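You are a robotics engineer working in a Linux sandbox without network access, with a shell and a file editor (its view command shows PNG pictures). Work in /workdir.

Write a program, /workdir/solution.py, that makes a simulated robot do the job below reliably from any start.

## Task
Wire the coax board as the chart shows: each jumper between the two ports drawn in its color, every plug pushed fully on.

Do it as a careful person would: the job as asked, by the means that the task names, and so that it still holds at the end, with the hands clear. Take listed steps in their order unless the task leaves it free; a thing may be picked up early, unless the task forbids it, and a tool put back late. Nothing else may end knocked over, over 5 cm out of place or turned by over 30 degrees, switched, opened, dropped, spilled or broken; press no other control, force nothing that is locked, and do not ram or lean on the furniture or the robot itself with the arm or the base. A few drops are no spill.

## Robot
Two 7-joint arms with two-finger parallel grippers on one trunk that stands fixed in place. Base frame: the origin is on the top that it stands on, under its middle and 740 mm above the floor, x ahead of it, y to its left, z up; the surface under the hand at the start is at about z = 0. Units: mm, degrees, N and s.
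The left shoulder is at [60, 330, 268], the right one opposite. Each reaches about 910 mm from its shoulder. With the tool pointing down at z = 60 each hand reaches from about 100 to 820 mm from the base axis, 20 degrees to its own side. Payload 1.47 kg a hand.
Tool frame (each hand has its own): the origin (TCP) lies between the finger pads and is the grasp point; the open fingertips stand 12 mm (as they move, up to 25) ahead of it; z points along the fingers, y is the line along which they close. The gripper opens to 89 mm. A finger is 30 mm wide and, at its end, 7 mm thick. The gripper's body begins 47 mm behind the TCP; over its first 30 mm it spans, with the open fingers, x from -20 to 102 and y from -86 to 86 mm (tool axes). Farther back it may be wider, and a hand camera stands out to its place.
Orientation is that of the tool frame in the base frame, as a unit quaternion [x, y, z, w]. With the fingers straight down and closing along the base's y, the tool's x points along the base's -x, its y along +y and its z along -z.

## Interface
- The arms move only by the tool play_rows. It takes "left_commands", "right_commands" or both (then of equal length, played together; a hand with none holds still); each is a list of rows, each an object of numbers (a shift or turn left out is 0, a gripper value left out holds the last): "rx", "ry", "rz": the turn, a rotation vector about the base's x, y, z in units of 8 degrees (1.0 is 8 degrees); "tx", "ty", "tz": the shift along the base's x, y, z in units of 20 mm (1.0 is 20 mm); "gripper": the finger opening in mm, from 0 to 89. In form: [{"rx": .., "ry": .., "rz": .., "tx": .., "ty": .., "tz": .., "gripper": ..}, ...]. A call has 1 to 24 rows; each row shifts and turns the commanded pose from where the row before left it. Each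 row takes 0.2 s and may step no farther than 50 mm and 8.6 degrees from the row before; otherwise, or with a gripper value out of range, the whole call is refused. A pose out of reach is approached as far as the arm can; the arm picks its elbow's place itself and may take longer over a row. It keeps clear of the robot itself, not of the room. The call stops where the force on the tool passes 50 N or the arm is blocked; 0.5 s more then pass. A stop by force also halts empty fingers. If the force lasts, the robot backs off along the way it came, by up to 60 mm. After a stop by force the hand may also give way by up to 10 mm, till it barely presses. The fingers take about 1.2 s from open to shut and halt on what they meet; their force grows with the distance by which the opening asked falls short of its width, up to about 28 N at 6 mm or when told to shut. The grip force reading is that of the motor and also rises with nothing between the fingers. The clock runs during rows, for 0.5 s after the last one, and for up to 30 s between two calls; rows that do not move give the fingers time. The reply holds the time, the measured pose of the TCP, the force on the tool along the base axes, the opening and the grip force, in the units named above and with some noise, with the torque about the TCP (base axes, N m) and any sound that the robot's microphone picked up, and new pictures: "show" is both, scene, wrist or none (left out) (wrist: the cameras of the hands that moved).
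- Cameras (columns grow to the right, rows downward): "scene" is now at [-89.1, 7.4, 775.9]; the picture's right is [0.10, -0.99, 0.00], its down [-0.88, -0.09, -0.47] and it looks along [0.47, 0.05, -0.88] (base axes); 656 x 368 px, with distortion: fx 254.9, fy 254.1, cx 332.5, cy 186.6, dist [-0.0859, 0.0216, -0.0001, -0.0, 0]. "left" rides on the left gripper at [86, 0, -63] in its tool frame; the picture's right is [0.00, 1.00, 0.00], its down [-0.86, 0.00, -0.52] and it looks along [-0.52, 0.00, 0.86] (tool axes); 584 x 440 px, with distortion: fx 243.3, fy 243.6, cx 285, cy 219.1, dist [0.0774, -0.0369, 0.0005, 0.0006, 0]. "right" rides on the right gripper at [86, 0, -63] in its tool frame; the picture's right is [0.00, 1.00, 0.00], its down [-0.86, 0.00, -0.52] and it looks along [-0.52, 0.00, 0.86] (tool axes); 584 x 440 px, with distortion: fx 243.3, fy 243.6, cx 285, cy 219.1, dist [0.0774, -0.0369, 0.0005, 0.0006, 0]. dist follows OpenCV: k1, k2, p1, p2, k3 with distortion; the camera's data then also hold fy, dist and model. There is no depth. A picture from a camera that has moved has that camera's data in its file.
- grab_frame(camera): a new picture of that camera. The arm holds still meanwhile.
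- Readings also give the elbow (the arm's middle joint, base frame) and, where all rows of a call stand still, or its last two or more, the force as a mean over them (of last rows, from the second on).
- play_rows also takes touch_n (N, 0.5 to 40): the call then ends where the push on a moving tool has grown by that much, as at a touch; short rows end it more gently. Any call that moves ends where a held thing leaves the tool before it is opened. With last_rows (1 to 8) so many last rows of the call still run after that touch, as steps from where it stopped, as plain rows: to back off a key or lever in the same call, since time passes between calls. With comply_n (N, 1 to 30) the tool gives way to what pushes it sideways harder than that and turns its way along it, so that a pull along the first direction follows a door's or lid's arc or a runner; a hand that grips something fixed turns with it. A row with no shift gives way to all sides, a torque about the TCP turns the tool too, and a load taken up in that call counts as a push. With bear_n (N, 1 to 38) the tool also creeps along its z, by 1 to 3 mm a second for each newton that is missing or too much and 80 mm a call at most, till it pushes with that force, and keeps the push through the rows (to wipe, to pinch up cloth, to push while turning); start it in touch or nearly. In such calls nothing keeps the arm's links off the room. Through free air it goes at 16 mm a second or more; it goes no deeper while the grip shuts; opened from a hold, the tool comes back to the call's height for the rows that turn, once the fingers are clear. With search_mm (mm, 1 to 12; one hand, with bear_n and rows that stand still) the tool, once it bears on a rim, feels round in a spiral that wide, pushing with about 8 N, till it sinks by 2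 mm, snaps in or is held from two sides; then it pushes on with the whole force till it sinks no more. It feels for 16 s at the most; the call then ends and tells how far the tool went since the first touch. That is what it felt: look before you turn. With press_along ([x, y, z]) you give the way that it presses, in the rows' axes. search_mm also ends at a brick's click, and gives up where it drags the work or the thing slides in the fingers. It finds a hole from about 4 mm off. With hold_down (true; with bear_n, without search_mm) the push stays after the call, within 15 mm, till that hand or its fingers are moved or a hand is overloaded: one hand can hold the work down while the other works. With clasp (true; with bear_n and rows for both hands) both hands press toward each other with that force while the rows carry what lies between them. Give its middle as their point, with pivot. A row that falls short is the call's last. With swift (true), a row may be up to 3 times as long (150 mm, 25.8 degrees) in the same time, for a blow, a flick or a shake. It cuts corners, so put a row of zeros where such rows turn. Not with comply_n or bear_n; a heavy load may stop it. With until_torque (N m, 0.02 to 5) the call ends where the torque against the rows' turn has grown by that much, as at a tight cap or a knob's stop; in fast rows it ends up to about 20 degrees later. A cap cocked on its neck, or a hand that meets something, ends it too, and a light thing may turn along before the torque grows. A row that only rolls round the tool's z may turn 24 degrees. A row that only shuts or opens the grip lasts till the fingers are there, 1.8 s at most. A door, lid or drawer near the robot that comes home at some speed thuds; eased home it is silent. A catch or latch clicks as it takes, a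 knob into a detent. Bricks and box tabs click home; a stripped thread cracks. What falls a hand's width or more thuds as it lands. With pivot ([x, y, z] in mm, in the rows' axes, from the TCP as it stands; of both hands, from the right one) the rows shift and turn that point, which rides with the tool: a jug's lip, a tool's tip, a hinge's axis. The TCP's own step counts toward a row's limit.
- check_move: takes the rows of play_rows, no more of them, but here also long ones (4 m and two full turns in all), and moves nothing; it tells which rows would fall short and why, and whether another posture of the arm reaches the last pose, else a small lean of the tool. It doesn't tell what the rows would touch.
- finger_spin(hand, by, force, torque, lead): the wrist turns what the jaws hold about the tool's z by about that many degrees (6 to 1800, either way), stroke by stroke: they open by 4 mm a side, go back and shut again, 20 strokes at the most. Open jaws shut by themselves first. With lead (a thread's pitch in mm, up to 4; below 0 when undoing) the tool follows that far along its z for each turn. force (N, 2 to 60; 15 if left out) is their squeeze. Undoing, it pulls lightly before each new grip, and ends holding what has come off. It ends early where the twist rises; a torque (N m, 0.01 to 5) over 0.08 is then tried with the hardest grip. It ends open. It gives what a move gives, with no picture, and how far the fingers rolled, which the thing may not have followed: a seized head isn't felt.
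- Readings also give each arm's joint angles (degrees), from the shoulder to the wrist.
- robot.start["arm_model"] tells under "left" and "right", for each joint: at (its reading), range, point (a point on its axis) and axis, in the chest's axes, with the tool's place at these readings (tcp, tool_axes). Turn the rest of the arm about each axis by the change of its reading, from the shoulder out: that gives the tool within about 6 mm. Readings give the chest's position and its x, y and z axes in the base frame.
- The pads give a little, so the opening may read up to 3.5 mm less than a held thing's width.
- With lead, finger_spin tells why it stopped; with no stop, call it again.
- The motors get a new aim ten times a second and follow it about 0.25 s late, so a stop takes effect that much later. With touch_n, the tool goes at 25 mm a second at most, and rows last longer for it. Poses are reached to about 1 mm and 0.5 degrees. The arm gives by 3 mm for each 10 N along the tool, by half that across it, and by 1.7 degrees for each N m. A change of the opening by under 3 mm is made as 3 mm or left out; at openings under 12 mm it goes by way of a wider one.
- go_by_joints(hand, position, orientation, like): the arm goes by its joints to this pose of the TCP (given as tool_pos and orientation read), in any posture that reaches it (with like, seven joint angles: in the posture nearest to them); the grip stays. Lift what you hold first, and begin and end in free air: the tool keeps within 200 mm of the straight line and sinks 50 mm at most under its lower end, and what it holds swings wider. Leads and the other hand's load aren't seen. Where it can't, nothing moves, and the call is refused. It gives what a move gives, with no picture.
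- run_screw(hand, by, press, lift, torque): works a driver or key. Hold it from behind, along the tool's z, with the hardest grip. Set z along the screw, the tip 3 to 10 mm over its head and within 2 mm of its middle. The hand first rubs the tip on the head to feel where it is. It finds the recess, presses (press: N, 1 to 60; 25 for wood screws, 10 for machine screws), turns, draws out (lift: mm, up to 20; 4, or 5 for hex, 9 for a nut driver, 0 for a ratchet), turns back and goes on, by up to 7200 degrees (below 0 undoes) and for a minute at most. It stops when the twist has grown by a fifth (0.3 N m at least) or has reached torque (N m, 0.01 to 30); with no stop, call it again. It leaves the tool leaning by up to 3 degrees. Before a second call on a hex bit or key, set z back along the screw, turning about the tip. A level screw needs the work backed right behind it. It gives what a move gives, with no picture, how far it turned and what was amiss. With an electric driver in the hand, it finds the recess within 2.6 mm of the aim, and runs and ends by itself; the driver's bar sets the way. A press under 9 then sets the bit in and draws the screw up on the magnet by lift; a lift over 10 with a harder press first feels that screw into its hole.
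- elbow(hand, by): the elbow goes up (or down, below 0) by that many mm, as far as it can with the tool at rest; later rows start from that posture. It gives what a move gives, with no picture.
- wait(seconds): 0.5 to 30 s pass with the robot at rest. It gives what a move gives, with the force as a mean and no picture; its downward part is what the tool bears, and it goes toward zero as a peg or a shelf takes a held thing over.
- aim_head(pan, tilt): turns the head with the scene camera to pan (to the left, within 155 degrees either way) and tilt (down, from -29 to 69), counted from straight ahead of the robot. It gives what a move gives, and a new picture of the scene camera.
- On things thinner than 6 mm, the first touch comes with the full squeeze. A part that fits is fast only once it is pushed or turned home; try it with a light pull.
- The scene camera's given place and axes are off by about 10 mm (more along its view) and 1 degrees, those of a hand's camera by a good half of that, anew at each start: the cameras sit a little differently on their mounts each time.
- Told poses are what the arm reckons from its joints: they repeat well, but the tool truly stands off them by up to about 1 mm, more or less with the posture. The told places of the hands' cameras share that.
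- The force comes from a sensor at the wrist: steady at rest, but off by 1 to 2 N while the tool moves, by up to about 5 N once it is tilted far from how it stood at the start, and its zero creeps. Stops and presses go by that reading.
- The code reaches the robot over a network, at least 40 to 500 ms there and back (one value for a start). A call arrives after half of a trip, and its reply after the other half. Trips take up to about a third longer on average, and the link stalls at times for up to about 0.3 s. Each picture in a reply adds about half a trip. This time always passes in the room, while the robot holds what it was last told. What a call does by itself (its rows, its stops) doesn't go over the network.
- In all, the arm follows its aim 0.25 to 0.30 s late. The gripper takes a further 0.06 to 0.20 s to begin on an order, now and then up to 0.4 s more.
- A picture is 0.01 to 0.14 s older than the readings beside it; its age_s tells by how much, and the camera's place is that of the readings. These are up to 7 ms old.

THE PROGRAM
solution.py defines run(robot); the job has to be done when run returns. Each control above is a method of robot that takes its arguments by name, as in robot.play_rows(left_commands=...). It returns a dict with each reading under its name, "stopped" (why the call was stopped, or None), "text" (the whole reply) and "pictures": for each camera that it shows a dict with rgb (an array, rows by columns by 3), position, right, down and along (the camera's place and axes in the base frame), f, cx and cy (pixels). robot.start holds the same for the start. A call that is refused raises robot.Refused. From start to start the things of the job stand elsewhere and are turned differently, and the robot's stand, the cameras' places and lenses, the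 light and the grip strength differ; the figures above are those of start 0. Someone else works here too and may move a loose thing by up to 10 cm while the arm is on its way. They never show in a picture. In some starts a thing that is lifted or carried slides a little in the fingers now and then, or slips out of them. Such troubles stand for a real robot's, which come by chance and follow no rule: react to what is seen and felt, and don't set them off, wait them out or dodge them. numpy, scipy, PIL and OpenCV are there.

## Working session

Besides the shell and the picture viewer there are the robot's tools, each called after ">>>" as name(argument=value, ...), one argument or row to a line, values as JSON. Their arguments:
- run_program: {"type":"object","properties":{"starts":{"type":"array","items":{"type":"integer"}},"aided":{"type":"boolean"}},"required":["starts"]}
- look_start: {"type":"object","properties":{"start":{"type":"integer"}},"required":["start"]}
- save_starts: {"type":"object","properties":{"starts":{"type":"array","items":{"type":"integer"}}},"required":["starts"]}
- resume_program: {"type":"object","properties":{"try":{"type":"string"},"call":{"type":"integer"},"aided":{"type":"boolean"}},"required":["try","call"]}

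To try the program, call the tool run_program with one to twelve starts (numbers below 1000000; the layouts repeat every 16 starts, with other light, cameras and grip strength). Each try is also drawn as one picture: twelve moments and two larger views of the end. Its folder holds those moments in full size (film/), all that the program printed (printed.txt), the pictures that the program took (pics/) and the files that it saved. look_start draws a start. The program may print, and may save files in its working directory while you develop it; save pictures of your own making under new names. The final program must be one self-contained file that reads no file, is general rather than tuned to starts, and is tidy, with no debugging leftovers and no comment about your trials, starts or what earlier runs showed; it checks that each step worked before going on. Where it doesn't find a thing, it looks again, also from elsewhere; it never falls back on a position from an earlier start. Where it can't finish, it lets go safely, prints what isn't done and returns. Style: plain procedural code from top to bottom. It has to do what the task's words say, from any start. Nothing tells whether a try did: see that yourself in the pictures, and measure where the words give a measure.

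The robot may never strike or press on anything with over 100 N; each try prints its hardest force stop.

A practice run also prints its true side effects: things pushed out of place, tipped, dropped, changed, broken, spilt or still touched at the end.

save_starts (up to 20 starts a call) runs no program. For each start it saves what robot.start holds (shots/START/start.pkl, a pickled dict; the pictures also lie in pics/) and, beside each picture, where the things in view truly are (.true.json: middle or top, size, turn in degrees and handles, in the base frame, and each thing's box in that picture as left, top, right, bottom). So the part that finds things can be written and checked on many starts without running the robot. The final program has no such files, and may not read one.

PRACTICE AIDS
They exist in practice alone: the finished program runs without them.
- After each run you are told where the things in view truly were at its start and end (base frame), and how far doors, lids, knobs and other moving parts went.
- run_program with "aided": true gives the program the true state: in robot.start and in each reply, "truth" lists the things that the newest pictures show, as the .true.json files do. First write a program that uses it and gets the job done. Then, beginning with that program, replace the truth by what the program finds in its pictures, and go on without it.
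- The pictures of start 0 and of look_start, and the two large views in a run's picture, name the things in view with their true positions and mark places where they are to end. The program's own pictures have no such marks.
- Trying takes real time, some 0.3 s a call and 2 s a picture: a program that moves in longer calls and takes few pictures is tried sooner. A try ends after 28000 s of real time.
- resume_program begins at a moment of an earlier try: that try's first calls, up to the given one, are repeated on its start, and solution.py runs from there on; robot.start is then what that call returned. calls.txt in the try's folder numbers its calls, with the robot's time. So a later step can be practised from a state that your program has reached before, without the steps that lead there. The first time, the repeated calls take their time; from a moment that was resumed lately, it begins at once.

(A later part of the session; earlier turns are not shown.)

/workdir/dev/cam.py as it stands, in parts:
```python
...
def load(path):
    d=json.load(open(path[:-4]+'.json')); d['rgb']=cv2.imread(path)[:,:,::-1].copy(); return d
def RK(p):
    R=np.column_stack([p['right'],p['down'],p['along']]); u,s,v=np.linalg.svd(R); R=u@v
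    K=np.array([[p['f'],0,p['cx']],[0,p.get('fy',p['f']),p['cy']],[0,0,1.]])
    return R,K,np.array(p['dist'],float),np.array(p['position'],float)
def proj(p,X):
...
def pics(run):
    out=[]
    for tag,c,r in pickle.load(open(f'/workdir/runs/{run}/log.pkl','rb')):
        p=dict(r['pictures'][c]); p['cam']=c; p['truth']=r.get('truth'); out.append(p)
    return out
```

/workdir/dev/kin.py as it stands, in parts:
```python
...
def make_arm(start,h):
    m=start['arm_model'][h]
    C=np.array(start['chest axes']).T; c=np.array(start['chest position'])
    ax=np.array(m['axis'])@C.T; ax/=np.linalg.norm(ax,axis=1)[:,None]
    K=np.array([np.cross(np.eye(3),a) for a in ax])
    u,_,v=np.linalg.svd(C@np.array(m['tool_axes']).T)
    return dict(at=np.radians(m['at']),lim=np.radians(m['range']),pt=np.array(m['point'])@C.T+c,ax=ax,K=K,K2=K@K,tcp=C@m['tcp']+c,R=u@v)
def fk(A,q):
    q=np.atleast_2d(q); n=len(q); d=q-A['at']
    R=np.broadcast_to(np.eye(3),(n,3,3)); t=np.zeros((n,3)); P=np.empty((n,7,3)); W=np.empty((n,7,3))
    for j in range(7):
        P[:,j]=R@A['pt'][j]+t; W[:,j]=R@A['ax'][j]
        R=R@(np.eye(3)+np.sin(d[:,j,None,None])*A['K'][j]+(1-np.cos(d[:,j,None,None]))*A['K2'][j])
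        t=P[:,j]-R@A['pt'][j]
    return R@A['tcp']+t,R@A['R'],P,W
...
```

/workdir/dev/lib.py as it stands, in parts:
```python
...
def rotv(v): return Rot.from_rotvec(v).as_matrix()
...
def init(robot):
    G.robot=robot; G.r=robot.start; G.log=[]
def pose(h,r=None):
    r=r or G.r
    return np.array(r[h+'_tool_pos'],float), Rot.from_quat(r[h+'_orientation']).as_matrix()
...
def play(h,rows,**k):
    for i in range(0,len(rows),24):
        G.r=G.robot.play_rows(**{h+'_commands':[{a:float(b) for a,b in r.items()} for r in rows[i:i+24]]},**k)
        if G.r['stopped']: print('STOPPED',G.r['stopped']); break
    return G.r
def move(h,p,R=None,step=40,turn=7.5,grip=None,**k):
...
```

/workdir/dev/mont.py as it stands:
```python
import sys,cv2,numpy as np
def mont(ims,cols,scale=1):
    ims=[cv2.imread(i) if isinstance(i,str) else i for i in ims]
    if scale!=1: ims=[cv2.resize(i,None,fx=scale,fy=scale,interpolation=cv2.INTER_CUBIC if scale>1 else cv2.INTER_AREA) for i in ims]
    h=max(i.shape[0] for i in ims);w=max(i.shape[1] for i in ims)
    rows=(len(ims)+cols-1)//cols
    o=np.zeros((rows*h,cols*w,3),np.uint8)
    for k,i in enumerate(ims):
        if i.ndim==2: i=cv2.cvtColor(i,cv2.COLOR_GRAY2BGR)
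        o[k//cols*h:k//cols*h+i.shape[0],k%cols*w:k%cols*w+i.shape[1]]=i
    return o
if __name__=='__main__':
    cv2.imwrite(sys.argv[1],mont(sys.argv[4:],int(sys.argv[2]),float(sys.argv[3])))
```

View /workdir/dev/a.png

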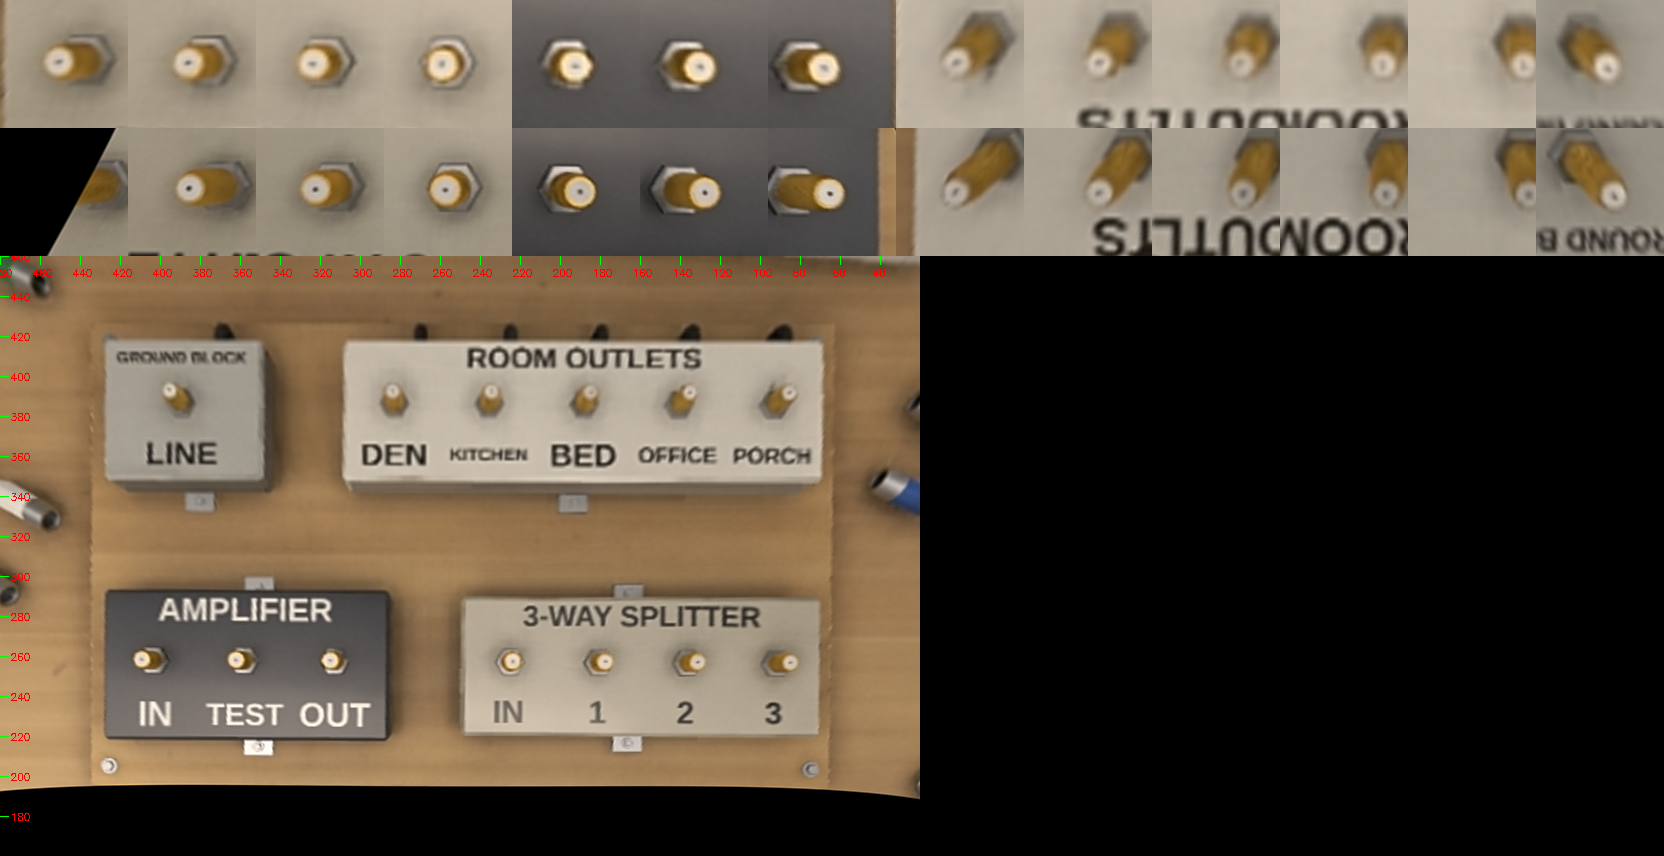

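```bash
cd /workdir; cat > dev/vis0.py <<'E'
import numpy as np, cv2, pickle
from scipy.spatial.transform import Rotation as Rot
from scipy.optimize import least_squares
from cam import pics
def rotz(a): return np.array([[np.cos(a),-np.sin(a),0],[np.sin(a),np.cos(a),0],[0,0,1]])
def view(p,fix=np.zeros(6)):
    u,_,v=np.linalg.svd(np.column_stack([p['right'],p['down'],p['along']])); R=u@v
    return dict(p,R=R@Rot.from_rotvec(fix[3:]).as_matrix(),c=np.array(p['position'])+R@fix[:3])
def project(v,X):
    Y=(np.asarray(X,float)-v['c'])@v['R']; z=np.maximum(Y[...,2],1e-3)
    x,y=Y[...,0]/z,Y[...,1]/z; r2=x*x+y*y; k1,k2,p1,p2,k3=v['dist']
    s=np.minimum(r2,3.0); k=1+s*(k1+s*(k2+s*k3))
    return np.stack([v['f']*(x*k+2*p1*x*y+p2*(s+2*x*x))+v['cx'],v['fy']*(y*k+p1*(s+2*y*y)+2*p2*x*y)+v['cy']],-1)
def sample(v,im,X,interp=cv2.INTER_LINEAR):
    uv=np.clip(project(v,X),-9,9999).astype(np.float32)
    return cv2.remap(im,uv[...,0],uv[...,1],interp,borderValue=(np.nan,)*4)
def grid(o,ex,ey,nx,ny):
    return np.asarray(o,float)+np.arange(nx)[:,None,None]*np.asarray(ex,float)+np.arange(ny)[None,:,None]*np.asarray(ey,float)
DEV=[(-101,-33,-178,0,.6),(-103,-29,37,178,0),(26,96,-180,59,1),(27,96,100,179,.5)]
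def find_board(views):
    best=(-9,None)
    bx,by=np.meshgrid(np.arange(-116,117,4.),np.arange(-196,197,4.),indexing='ij')
    dev=np.zeros(bx.shape,np.float32); lum=dev.copy()
    for x0,x1,y0,y1,l in DEV:
        m=(bx>x0)&(bx<x1)&(by>y0)&(by<y1); dev[m]=1; lum[m]=l-.55
    for v in views:
        L=np.log(cv2.GaussianBlur(v['rgb'].astype(np.float32),(0,0),1)+8)
        grey=L[...,2]-L[...,0]
        F=np.dstack([grey,L.mean(2)])
        for a in np.radians(np.arange(-70,71,2.5)):
            R=rotz(a); o=np.array([350,150,37])-R@[500,600,0]
            S=sample(v,F,grid(o,R[:,0]*4,R[:,1]*4,250,300))
            ok=np.isfinite(S[...,0]); S=np.where(ok[...,None],S,np.nanmedian(S[::4,::4],(0,1)))
            s=cv2.matchTemplate(S[...,0],dev,cv2.TM_CCOEFF_NORMED)+.5*cv2.matchTemplate(S[...,1],lum,cv2.TM_CCOEFF_NORMED)
            s[cv2.matchTemplate(ok.astype(np.float32),np.ones_like(dev),cv2.TM_CCORR)<.7*dev.size]=-1
            i,j=np.unravel_index(s.argmax(),s.shape)
            if s[i,j]>best[0]: best=(s[i,j],np.r_[(o+R@[i*4+116,j*4+196,0])[:2],a])
    return best
PORTS=np.array([(-65,-155,50),(-65,-111,50),(-65,-67,50),(-65,-23,50),(-65,64,50),(-65,109,50),(-65,154,50),(65,-155,50),(65,-108,50),(65,-61,50),(65,-14,50),(65,33,50),(65,139,50)],float)
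def place(b,X): return np.asarray(X,float)@rotz(b[2]).T+[b[0],b[1],0]
def find_top(v,X,reach):
    step=.25; n=int((reach+8)/step); t=(np.arange(65)-32)*step
    d=X-v['c']; dist=np.linalg.norm(d)
    if -d[2]/dist<.45 or dist>300: return None
    S=sample(v,v['rgb'].astype(np.float32),grid(X-[n*step,n*step,0],[step,0,0],[0,step,0],2*n+1,2*n+1),cv2.INTER_CUBIC)
    if not np.isfinite(S).all(): return None
    G=np.dstack(np.meshgrid(t,t,indexing='ij')); foot=d[:2]/d[2]*9
    r=np.linalg.norm(G,axis=2)
    side=np.linalg.norm(G-np.clip(G@foot/(foot@foot+1e-9),0,1)[...,None]*foot,axis=2)<4.75
    blur=dist/v['f']*.7/step
    gold=cv2.GaussianBlur((side&(r>3.4)).astype(np.float32),(0,0),blur)
    s=cv2.matchTemplate(np.log(S[...,0].clip(0)+8)-np.log(S[...,2].clip(0)+8),gold,cv2.TM_CCOEFF_NORMED)
    i,j=np.unravel_index(s.argmax(),s.shape)
    red=S[...,0]+S[...,1]
    dot=(cv2.GaussianBlur(red,(0,0),blur*1.3+2)-cv2.GaussianBlur(red,(0,0),2))[i+26:i+39,j+26:j+39]/red[i+26:i+39,j+26:j+39].mean()
    a,b=np.unravel_index(dot.argmax(),dot.shape)
    Y0=X+np.array([i+32-n,j+32-n,0])*step
    if min(a,b)==0 or max(a,b)==12: return s[i,j],0,project(v,Y0),project(v,Y0)
    sub=lambda l,m,h:(l-h)/(2*(l-2*m+h))
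    Y=Y0+np.array([a-6+sub(*dot[a-1:a+2,b]),b-6+sub(*dot[a,b-1:b+2]),0])*step
    return s[i,j],dot[a,b],project(v,Y),project(v,Y0)
E
cat > dev/t1.py <<'E'
import sys,time; sys.path.insert(0,'dev')
from vis0 import *
np.set_printoptions(precision=2,suppress=True,linewidth=170)
sets=[]
for s in (0,3,5,6,8,10):
    P=pics(f'009_start{s}'); t=time.time()
    print(s,[ (round(float(x[0]),2),x[1]) for x in [find_board([view(P[k])]) for k in (0,1,2,8,13)]],round(time.time()-t,1))
    for cam,k0 in (('left',8),('right',3)):
        b=find_board([view(P[k0])])[1]; obs=[]
        for p in P:
            if p['cam']!=cam: continue
            for i,X in enumerate(place(b,PORTS)):
                f=find_top(view(p),X,12)
                if f and f[0]>.6 and f[1]>.01: obs.append((p,i,f[2],f))
        sets.append((s,cam,b,obs))
def res1(x,ports,obs):
    return np.concatenate([project(view(p,x[3:]),place(x[:3],ports[i]))-uv for p,i,uv,f in obs])
def res(z):
    ports=PORTS+z[:39].reshape(13,3); o=[z[:39]*.02]
    for k,(s,cam,b,obs) in enumerate(sets):
        x=z[39+9*k:48+9*k]; o+=[res1(x,ports,obs),x[3:6]/30,x[6:]/.05]
    return np.concatenate(o)
sets=[x for x in sets if x[1]=='left']
z=np.r_[np.zeros(39),np.concatenate([np.r_[b,np.zeros(6)] for s,c,b,o in sets])]
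z=least_squares(res,z,loss='soft_l1',f_scale=.5,x_scale='jac',max_nfev=25).x
ports=PORTS+z[:39].reshape(13,3); print(ports)
for k,(s,cam,b,obs) in enumerate(sets):
    x=z[39+9*k:48+9*k]; e=np.linalg.norm(res1(x,ports,obs).reshape(-1,2),axis=1)
    print(s,cam,len(obs),x[:2],np.degrees(x[2]).round(2),x[3:6],np.degrees(x[6:]),np.percentile(e,[50,80,95]),np.median([o[3][0] for o in obs]).round(2),np.median([o[3][1] for o in obs]).round(3))
E
time python3 dev/t1.py
```

```text
0 [(1.08, array([400.91, 166.97,  -0.79])), (1.04, array([408.72, 166.72,  -0.74])), (1.16, array([398.08, 169.8 ,  -0.79])), (1.22, array([406.57, 161.31,  -0.79])), (1.22, array([383.94, 155.66,  -0.79]))] 2.4
3 [(1.11, array([318., 238.,   0.])), (1.15, array([322., 254.,   0.])), (1.17, array([318., 246.,   0.])), (1.11, array([318., 250.,   0.])), (1.03, array([310., 250.,   0.]))] 2.6
5 [(1.11, array([314., 238.,   0.])), (1.11, array([310., 242.,   0.])), (1.18, array([314., 246.,   0.])), (1.12, array([310., 246.,   0.])), (0.98, array([298., 230.,   0.]))] 2.6
6 [(1.07, array([310., 242.,   0.])), (1.15, array([318., 250.,   0.])), (1.13, array([314., 242.,   0.])), (1.14, array([318., 242.,   0.])), (0.9, array([306., 250.,   0.]))] 2.4
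8 [(1.11, array([322., 242.,   0.])), (1.12, array([322., 250.,   0.])), (1.19, array([326., 250.,   0.])), (1.1, array([322., 246.,   0.])), (0.85, array([326., 242.,   0.]))] 1.8
10 [(1.16, array([362., 238.,   0.])), (1.22, array([370., 246.,   0.])), (1.22, array([366., 242.,   0.])), (1.19, array([370., 238.,   0.])), (1.2, array([350., 242.,   0.]))] 1.8
[[ -64.66 -153.79   50.81]
 [ -64.78 -109.66   50.9 ]
 [ -64.88  -65.53   51.03]
 [ -64.99  -21.47   50.86]
 [ -65.17   65.73   50.92]
 [ -65.25  110.81   50.91]
 [ -65.44  155.95   50.85]
 [  63.68 -151.76   50.87]
 [  63.77 -104.86   50.39]
 [  63.4   -57.31   51.05]
 [  63.4   -10.32   50.68]
 [  63.39   36.75   50.56]
 [  62.85  143.12   51.03]]
0 left 6 [400.79 163.12] -44.53 [ 1.63 -2.1  -3.13] [ 0.55  0.24 -0.45] [0.06 0.08 0.1 ] 0.91 0.032
3 left 31 [316.72 246.62] -0.02 [-1.35 -4.17  1.81] [-0.13 -0.29  0.15] [0.18 0.27 0.37] 0.93 0.173
5 left 30 [316.28 248.41] -0.29 [2.13 2.74 6.84] [-0.06  0.44 -0.02] [0.22 0.33 0.42] 0.93 0.227
6 left 27 [316.41 247.3 ] -0.21 [ 3.53  0.4  -6.14] [0.02 0.26 0.06] [0.21 0.29 0.37] 0.9 0.114
8 left 29 [317.68 247.72] 0.07 [ 1.95 -0.52  0.81] [ 0.35  0.23 -0.21] [0.14 0.2  0.28] 0.91 0.098
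10 left 14 [366.98 246.23] -0.1 [  4.46   1.29 -12.68] [0.13 0.43 0.08] [0.18 0.28 0.48] 0.89 0.079
real	0m28.488s
user	0m27.492s
sys	0m2.896s
```

```bash
cd /workdir; cat > dev/t2.py <<'E'
import sys,time; sys.path.insert(0,'dev')
from vis0 import *
from mont import mont
np.set_printoptions(precision=1,suppress=True,linewidth=170)
P=pics('009_start8'); fix=np.r_[1.95,-.52,.81,np.radians([.35,.23,-.21])]
def rays(v,uv):
    K=np.array([[v['f'],0,v['cx']],[0,v['fy'],v['cy']],[0,0,1.]])
    n=cv2.undistortPointsIter(np.reshape(uv,(-1,1,2)).astype(float),K,np.array(v['dist']),None,None,(3,50,1e-9))[:,0]
    d=np.column_stack([n,np.ones(len(n))])@v['R'].T; return d/np.linalg.norm(d,axis=1)[:,None]
def tri(obs):
    A=np.zeros((3,3));b=np.zeros(3)
    for v,uv in obs:
        d=rays(v,uv)[0];M=np.eye(3)-np.outer(d,d);A+=M;b+=M@v['c']
    return np.linalg.solve(A,b)
a,b=view(P[1],fix),view(P[8],fix)
pts=np.array([tri([(a,(640-584,277)),(b,(194,739-440))]),tri([(a,(665-584,329)),(b,(242,807-440))]),tri([(a,(737-584,270)),(b,(315,731-440))]),tri([(a,(819-584,222)),(b,(389,673-440))]),tri([(a,(616-584,331)),(b,(183,810-440))])])
print(pts)
ims=[]
for lean in (25,):
  for v in (b,view(P[3])):
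    yaw=np.radians(4); l=np.radians(lean); R=rotz(yaw)
    o=np.array([614,245,0])-R[:,0]*96.5; up=R[:,0]*np.sin(l)+[0,0,np.cos(l)]
    print((pts-o)@np.column_stack([-R[:,1],up,np.cross(up,R[:,1])]))
    im=np.nan_to_num(sample(v,v['rgb'].astype(np.float32),grid(o+R[:,1]*220+up*310,-up*.5,-R[:,1]*.5,640,880),cv2.INTER_CUBIC)).clip(0,255).astype(np.uint8)[:,:,::-1].copy()
    for y in range(-220,220,20): cv2.line(im,((220+y)*2,630),((220+y)*2,640),(0,255,0)); cv2.putText(im,str(y),((220+y)*2-8,626),0,0.33,(0,0,255))
    for x in range(0,310,20): cv2.line(im,(0,(310-x)*2),(8,(310-x)*2),(0,255,0)); cv2.putText(im,str(x),(10,(310-x)*2+4),0,0.33,(0,0,255))
    ims.append(im)
cv2.imwrite('dev/a.png',mont(ims,2))
E
python3 dev/t2.py
```

```text
[[584.7  95.7  96. ]
 [630.8 188.6 183.8]
 [556.  303.  106.7]
 [507.8 451.7   3.5]
 [631.3 101.1 187.1]]
[[ 146.9  111.   -11. ]
 [  57.5  212.7  -21.4]
 [ -61.9  114.7    6.4]
 [-213.6    5.3   -3. ]
 [ 144.7  213.4  -14.9]]
[[ 146.9  111.   -11. ]
 [  57.5  212.7  -21.4]
 [ -61.9  114.7    6.4]
 [-213.6    5.3   -3. ]
 [ 144.7  213.4  -14.9]]
```

View /workdir/dev/a.png

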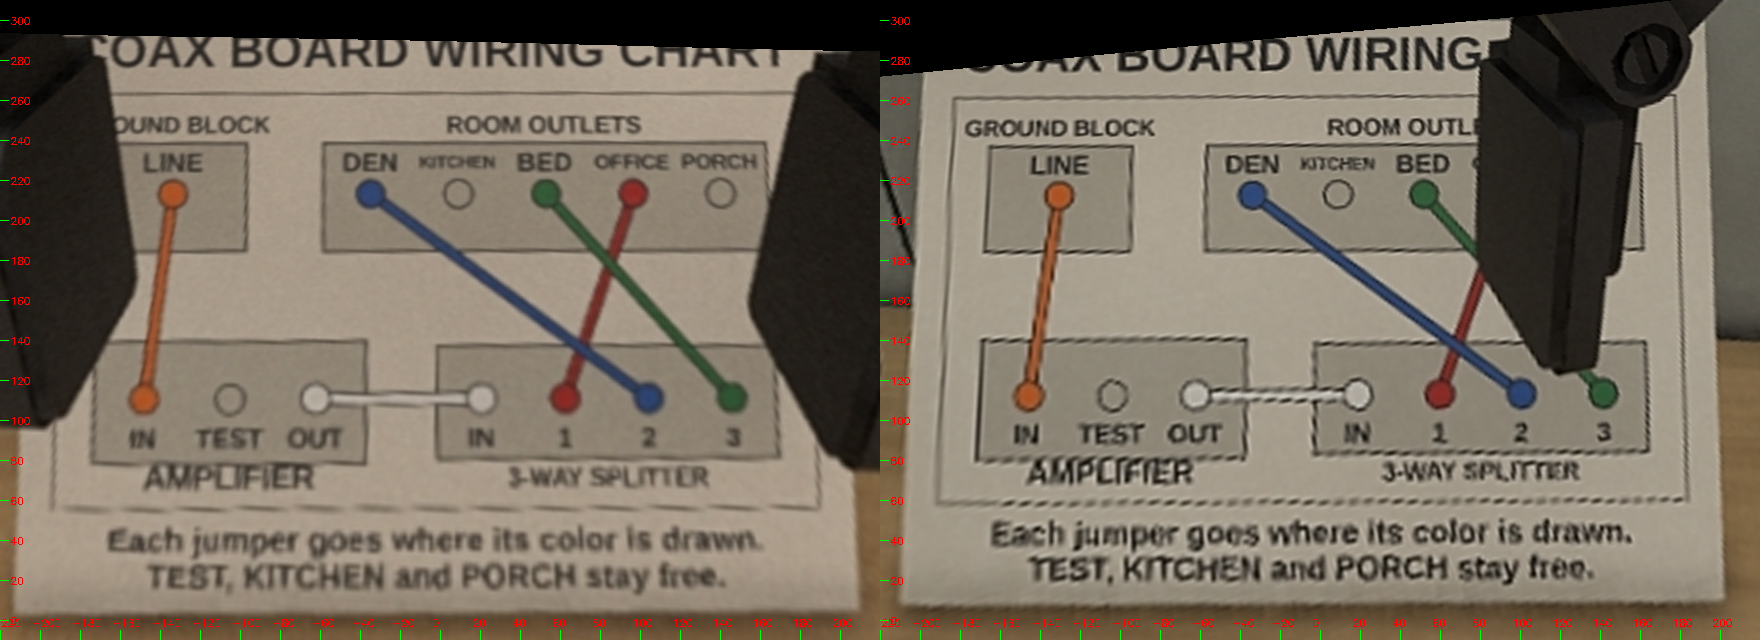

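```bash
cd /workdir; cat > dev/t3.py <<'E'
import sys,time; sys.path.insert(0,'dev')
from vis0 import *
from kin import *
from cam import load
from mont import mont
st=pickle.load(open('shots/1/start.pkl','rb'))
A={h:make_arm(st,h) for h in ('left','right')}
def balls(h,q,w):
    t,R,P,W=[x[0] for x in fk(A[h],np.radians(q))]
    H=[(0,s*(w/2+13),-22,17) for s in(-1,1)]+[(0,s*(w/2+24),-45,17) for s in(-1,1)]+[(5,s*15,-68,30) for s in(-1,1)]+[(3,s*15,-100,34) for s in(-1,1)]+[(0,0,-135,42),(0,0,-175,42),(0,0,-210,45),(0,0,-247,48),(-42,0,-100,27),(90,0,-81,24),(60,0,-105,12)]
    B=[np.r_[t+R@x[:3],x[3]] for x in H]
    f=W[4]*np.sign(W[4]@(P[3]-P[4]))
    B+=[np.r_[P[4]+f*d,r] for d,r in((0,62),(70,58),(140,55),(210,52),(280,52),(340,55))]
    B+=[np.r_[P[3],72]]+[np.r_[P[0]+(P[2]-P[0])*k,r] for k,r in((0,80),(.3,62),(.55,55),(.8,58))]
    B+=[np.r_[P[0][:2],z,52] for z in(30,90,150,200)]
    return np.array(B)
def draw(p,Bs,sc=1.5):
    v=view(p); im=cv2.resize(p['rgb'][:,:,::-1],None,fx=sc,fy=sc)
    for b in Bs:
        d=b[:3]-v['c']; n=np.linalg.norm(d)
        if d@v['R'][:,2]<60: continue
        e1=np.cross(d,[.1,.2,1]);e1/=np.linalg.norm(e1);e2=np.cross(d/n,e1); a=np.linspace(0,6.29,30)[:,None]
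        r=b[3]*n/np.sqrt(max(n*n-b[3]**2,1))
        cv2.polylines(im,[np.clip(project(v,b[:3]+r*(np.cos(a)*e1+np.sin(a)*e2))*sc,-3000,3000).astype(np.int32)],True,(0,200,0),1)
    return im
pole=np.array([(0,0,z,r) for z,r in((20,50),(90,50),(200,30),(400,30),(600,30))],float)
qr=[27.5,16.5,31.2,72.6,-13.7,122.8,-9.7]; ql=[-71.3, -44.9, 18.1, 140.2, 12.9, 83.5, 120.2]; qr2=[44.2,35.2,22.1,83.6,-12.4,93.9,3.8]
ims=[draw(load('runs/008_start1/pics/045_left.png'),np.r_[balls('right',qr,15),pole]),
 draw(load('runs/006_start1/pics/025_scene.png'),np.r_[balls('right',qr2,15),balls('left',ql,89),pole]),
 draw(load('runs/006_start1/pics/024_right.png'),pole),
 draw(load('runs/008_start1/pics/031_left.png'),np.r_[balls('right',[39.1,-48.0,3.3,152.7,53.6,27.0,-60.4],15),pole])]
cv2.imwrite('dev/a.png',mont(ims,2))
E
python3 dev/t3.py
```

```text
(no output)
```

View /workdir/dev/a.png

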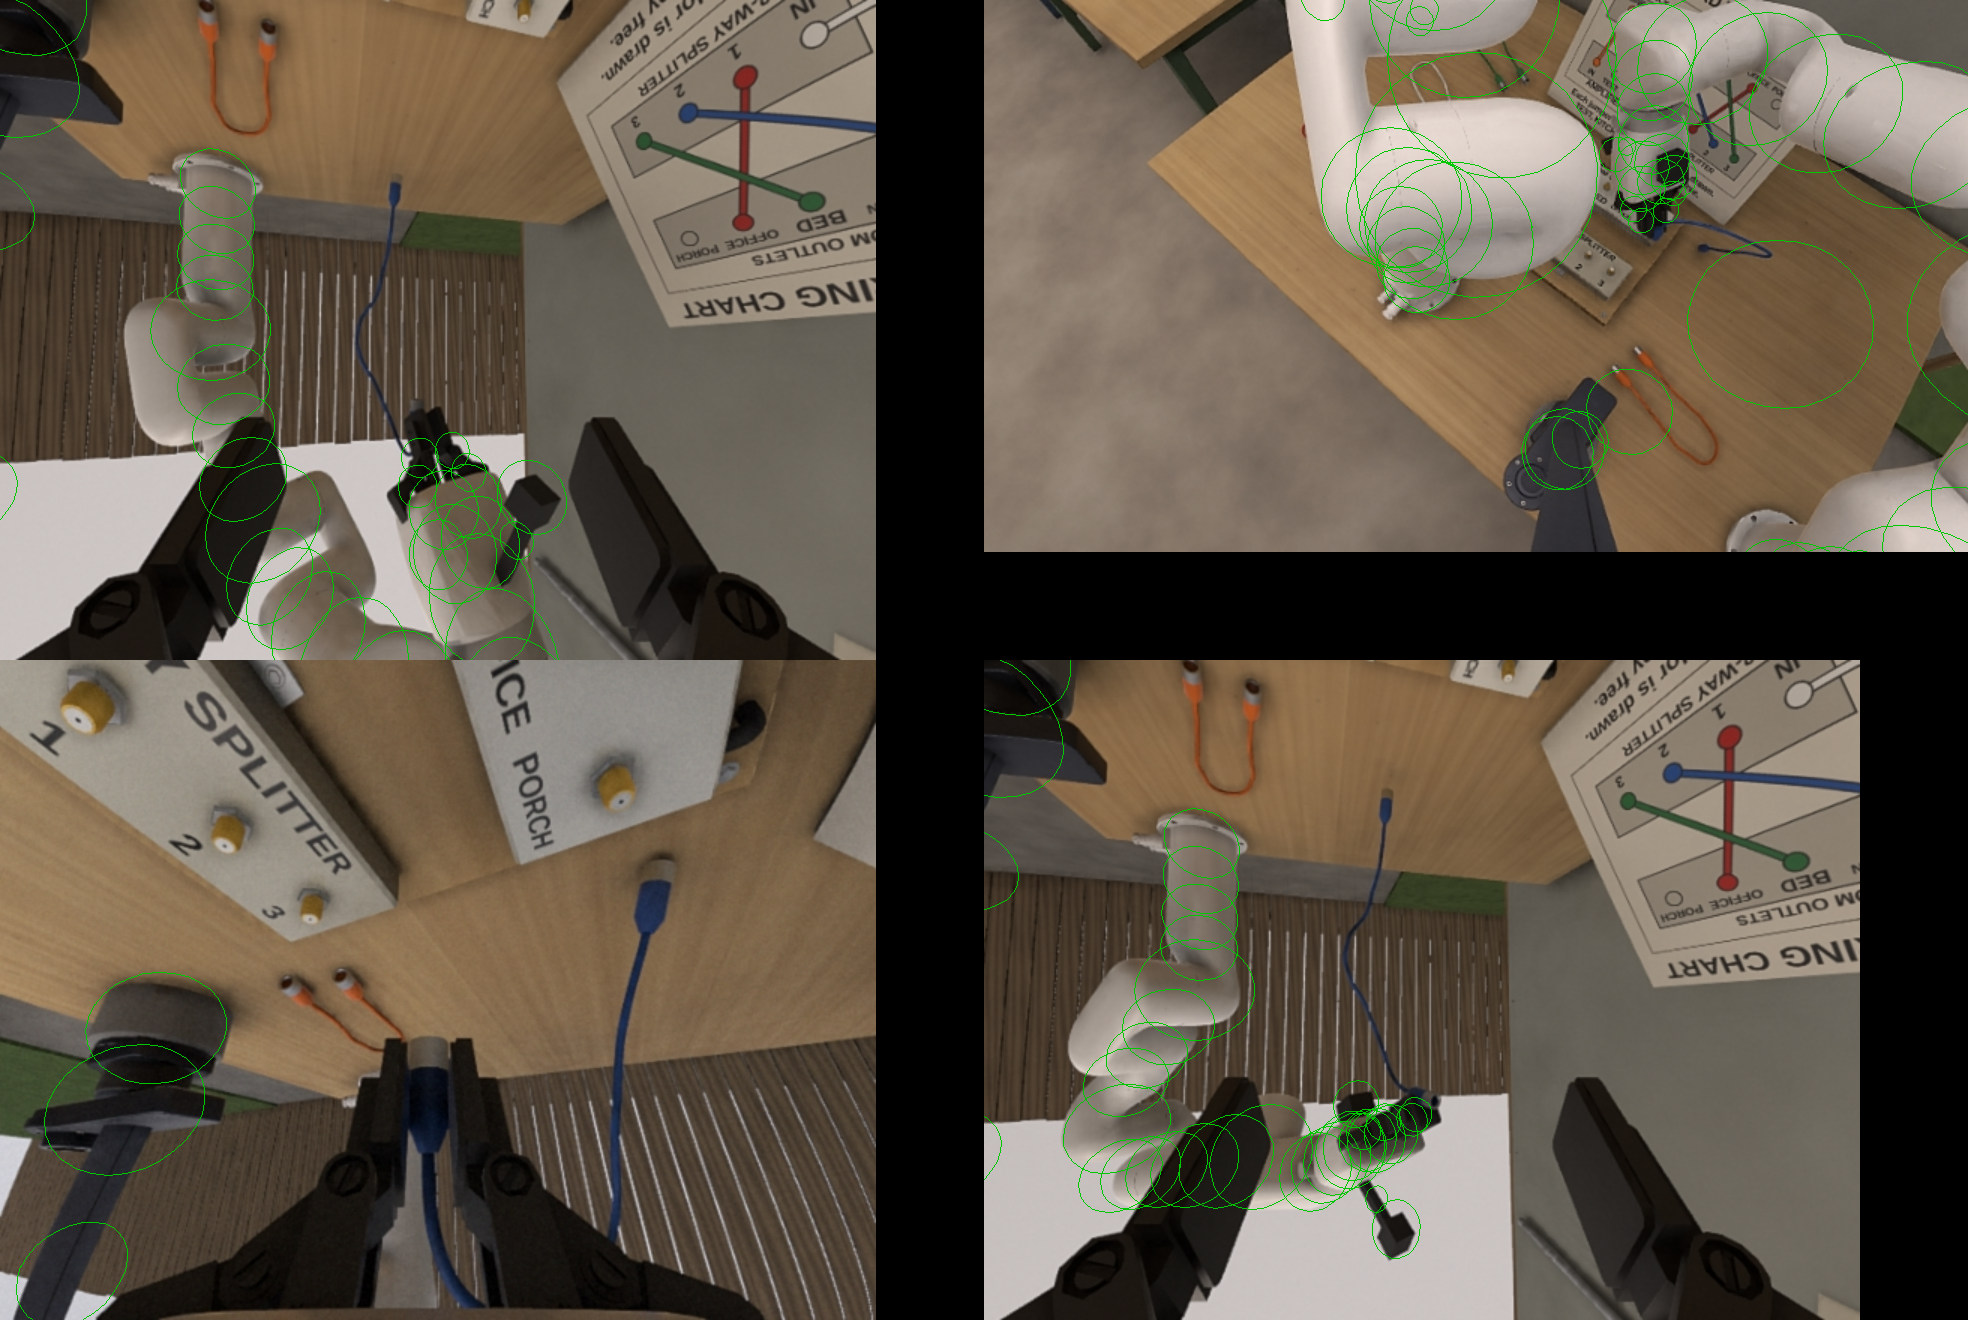

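```bash
cd /workdir; cat > solution.py <<'E'
import sys; sys.path.insert(0,'/workdir/dev')
import lib
from lib import *
lib.print=lambda *a:None
def tb():
    r=G.robot.grab_frame(camera='right')
    return [(t['centre'],t['tilt']) for t in r['truth'] if t['name']=='blue coax plug' and t['centre'][1]>100]
def run(robot):
    init(robot)
    G.r=robot.wait(seconds=0.5)
    p,R=pose('right')
    m=R.T@(np.array([255.6,140,51.3])-p)
    port=np.array([252,138,50.])
    y=R[:,1]; e=np.cross(y,Z)
    for off,ax,ang in (([0,0],y,0),([1,0],y,0),([0,0],y,6),([0,0],y,-6),([0,0],e,6),([3,0],y,10),([0,0],y,-12),([4,3],y,0)):
        R2=rotv(np.radians(ang)*ax)@R
        move('right',port+[0,0,15]-R2@m,R2)
        move('right',port+np.r_[off,3]-R2@m,R2)
        t=G.r['time_s']
        play('right',[dict()]*3,bear_n=36,search_mm=6,press_along=[0,0,-1])
        p1,R1=pose('right')
        print(off,ang,np.round(p1+R1@m-port,1),round(G.r['time_s']-t,1),[l[:70] for l in G.r['text'].split('\n') if not l.startswith(('left','right_','chest','head','time','right j'))],tb(),G.r['right_width'])
        F=[]
        for i in range(30):
            play('right',[dict(tz=1.5/20)]); F.append(G.r['right_contact_force'][2])
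            if pose('right')[0][2]>p1[2]+7: break
        print('   pull',F[-9:],G.r.get('heard'))
        move('right',port+[0,0,15]-R2@m,R2)
        move('right',port+[0,0,15]-R@m,R)
        print('   after',tb())
E

```

```text
(no output)
```

>>> resume_program(
  try="006_start1",
  call=25,
  aided=true,
)

```text
start 1: the program ran to its end; ended at 206 s after 115 calls; force stops 0; side effects: cx blue lead a is still touched; picture: runs/010_start1/film.png
truly, at the start (base frame, mm): orange coax jumper middle [138.0, -124.0, 3.0]; orange coax plug middle [135.0, -18.0, 7.0], turned 65.0 degrees; orange coax plug middle [182.0, -27.0, 7.0], turned 18.0 degrees; white coax jumper middle [370.0, 595.0, 3.0]; white coax plug middle [298.0, 516.0, 7.0], turned -20.0 degrees; white coax plug middle [340.0, 493.0, 7.0], turned 145.0 degrees; red coax jumper middle [185.0, 658.0, 3.0]; red coax plug middle [262.0, 584.0, 7.0], turned -153.0 degrees; blue coax jumper middle [323.0, -101.0, 3.0]; blue coax plug middle [347.0, 3.0, 7.0], turned 17.0 degrees; blue coax plug middle [390.0, -17.0, 7.0], turned -15.0 degrees; green coax jumper middle [537.0, 581.0, 3.0]; green coax plug middle [469.0, 499.0, 7.0], turned -17.0 degrees; green coax plug middle [512.0, 478.0, 7.0], turned 148.0 degrees; wiring chart middle [587.0, 195.0, 133.0], turned -94.0 degrees
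truly, at the end (base frame, mm): orange coax jumper middle [138.0, -124.0, 3.0]; orange coax plug middle [135.0, -18.0, 7.0], turned 65.0 degrees; orange coax plug middle [182.0, -27.0, 7.0], turned 18.0 degrees; white coax jumper middle [370.0, 595.0, 3.0]; white coax plug middle [298.0, 516.0, 7.0], turned -20.0 degrees; white coax plug middle [340.0, 493.0, 7.0], turned 145.0 degrees; red coax jumper middle [185.0, 658.0, 3.0]; red coax plug middle [222.0, 558.0, 7.0], turned 53.0 degrees; red coax plug middle [262.0, 584.0, 7.0], turned -153.0 degrees; blue coax jumper middle [256.0, 43.0, 78.0]; blue coax plug middle [251.0, 137.0, 92.0], turned -116.0 degrees; blue coax plug middle [382.0, 4.0, 10.0], turned 89.0 degrees; green coax jumper middle [537.0, 581.0, 3.0]; green coax plug middle [469.0, 499.0, 7.0], turned -17.0 degrees; green coax plug middle [512.0, 478.0, 7.0], turned 148.0 degrees; wiring chart middle [587.0, 195.0, 133.0], turned -94.0 degrees
[0, 0] 0 [ -1.3  -2.2 -15.5] 5.3 ['the right tool went since the first touch: [1.0, 1.5, -15.9]', 'heard: snap', 'stopped in row 3 (right hand): it sank and bears again, or is held fro'] [([252.0, 138.0, 59.0], 0)] 14.8
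   pull [-2.5, -9.0, -13.2, -14.5, -14.6, 2.2] pop
   after [([252.0, 138.0, 89.0], 9)]
[1, 0] 0 [ -0.7  -1.4 -16.1] 7.9 ['the right tool went since the first touch: [-0.6, 1.9, -13.7]', 'heard: snap', 'stopped in row 3 (right hand): it sank and bears again, or is held fro'] [([252.0, 138.0, 59.0], 1)] 14.8
   pull [-1.9, -8.8, -13.4, -14.6, -14.5, 0.2] pop
   after [([252.0, 137.0, 90.0], 6)]
[0, 0] 6 [  0.1   0.7 -18.5] 19.5 ['the right tool went since the first touch: [3.1, 3.8, -10.7]', 'heard: snap', 'stopped in row 3 (right hand): it sank and bears again, or is held fro'] [([252.0, 138.0, 59.0], 1)] 14.8
   pull [-2.4, -8.7, -12.2, -14.3, -14.3, -2.2] None
   after [([252.0, 137.0, 92.0], 1)]
[0, 0] -6 [ -1.   -1.2 -13.7] 5.0 ['the right tool went since the first touch: [1.1, 1.7, -5.3]', 'stopped in row 3 (right hand): it sank and bears again, or is held fro'] [([254.0, 141.0, 64.0], 12)] 14.8
   pull [-1.6, -6.7, -9.1, -10.8, -0.4] None
   after [([252.0, 137.0, 92.0], 1)]
[0, 0] 6 [  1.   -0.2 -15. ] 18.1 ['the right tool went since the first touch: [2.2, -0.7, -3.3]'] [([250.0, 138.0, 63.0], 6)] 14.8
   pull [2.5, 0.3, -3.1, -5.1, -9.1, -11.5, -15.7, -17.5, -0.5] None
   after [([252.0, 136.0, 93.0], 9)]
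[3, 0] 10 [  0.2   2.  -19.4] 4.7 ['the right tool went since the first touch: [1.9, 5.5, -13.0]', 'heard: snap', 'stopped in row 3 (right hand): it sank and bears again, or is held fro'] [([252.0, 138.0, 59.0], 0)] 14.8
   pull [-2.3, -7.9, -10.3, -14.2, -14.2, -14.1, -14.2, -0.6] pop
   after [([251.0, 138.0, 93.0], 0)]
[0, 0] -12 [ -0.6  -0.5 -13.3] 9.9 ['right hand out of reach, approached as far as the arm can: row 3 (row ', 'the right tool went since the first touch: [0.0, 0.0, -2.0]'] [([254.0, 143.0, 64.0], 17)] 14.8
   pull [7.0, 2.8, 2.2, -1.8, -3.8, -5.8, -0.5, -0.2, -0.2] None
   after [([252.0, 138.0, 94.0], 1)]
[4, 3] 0 [  0.2   0.9 -17.4] 9.9 ['the right tool went since the first touch: [-4.4, -0.5, -9.4]', 'stopped in row 3 (right hand): it sank and bears again, or is held fro'] [([253.0, 139.0, 61.0], 5)] 14.8
   pull [-2.5, -9.2, -12.4, -14.4, -14.4, -0.4] None
   after [([251.0, 137.0, 92.0], 0)]
```

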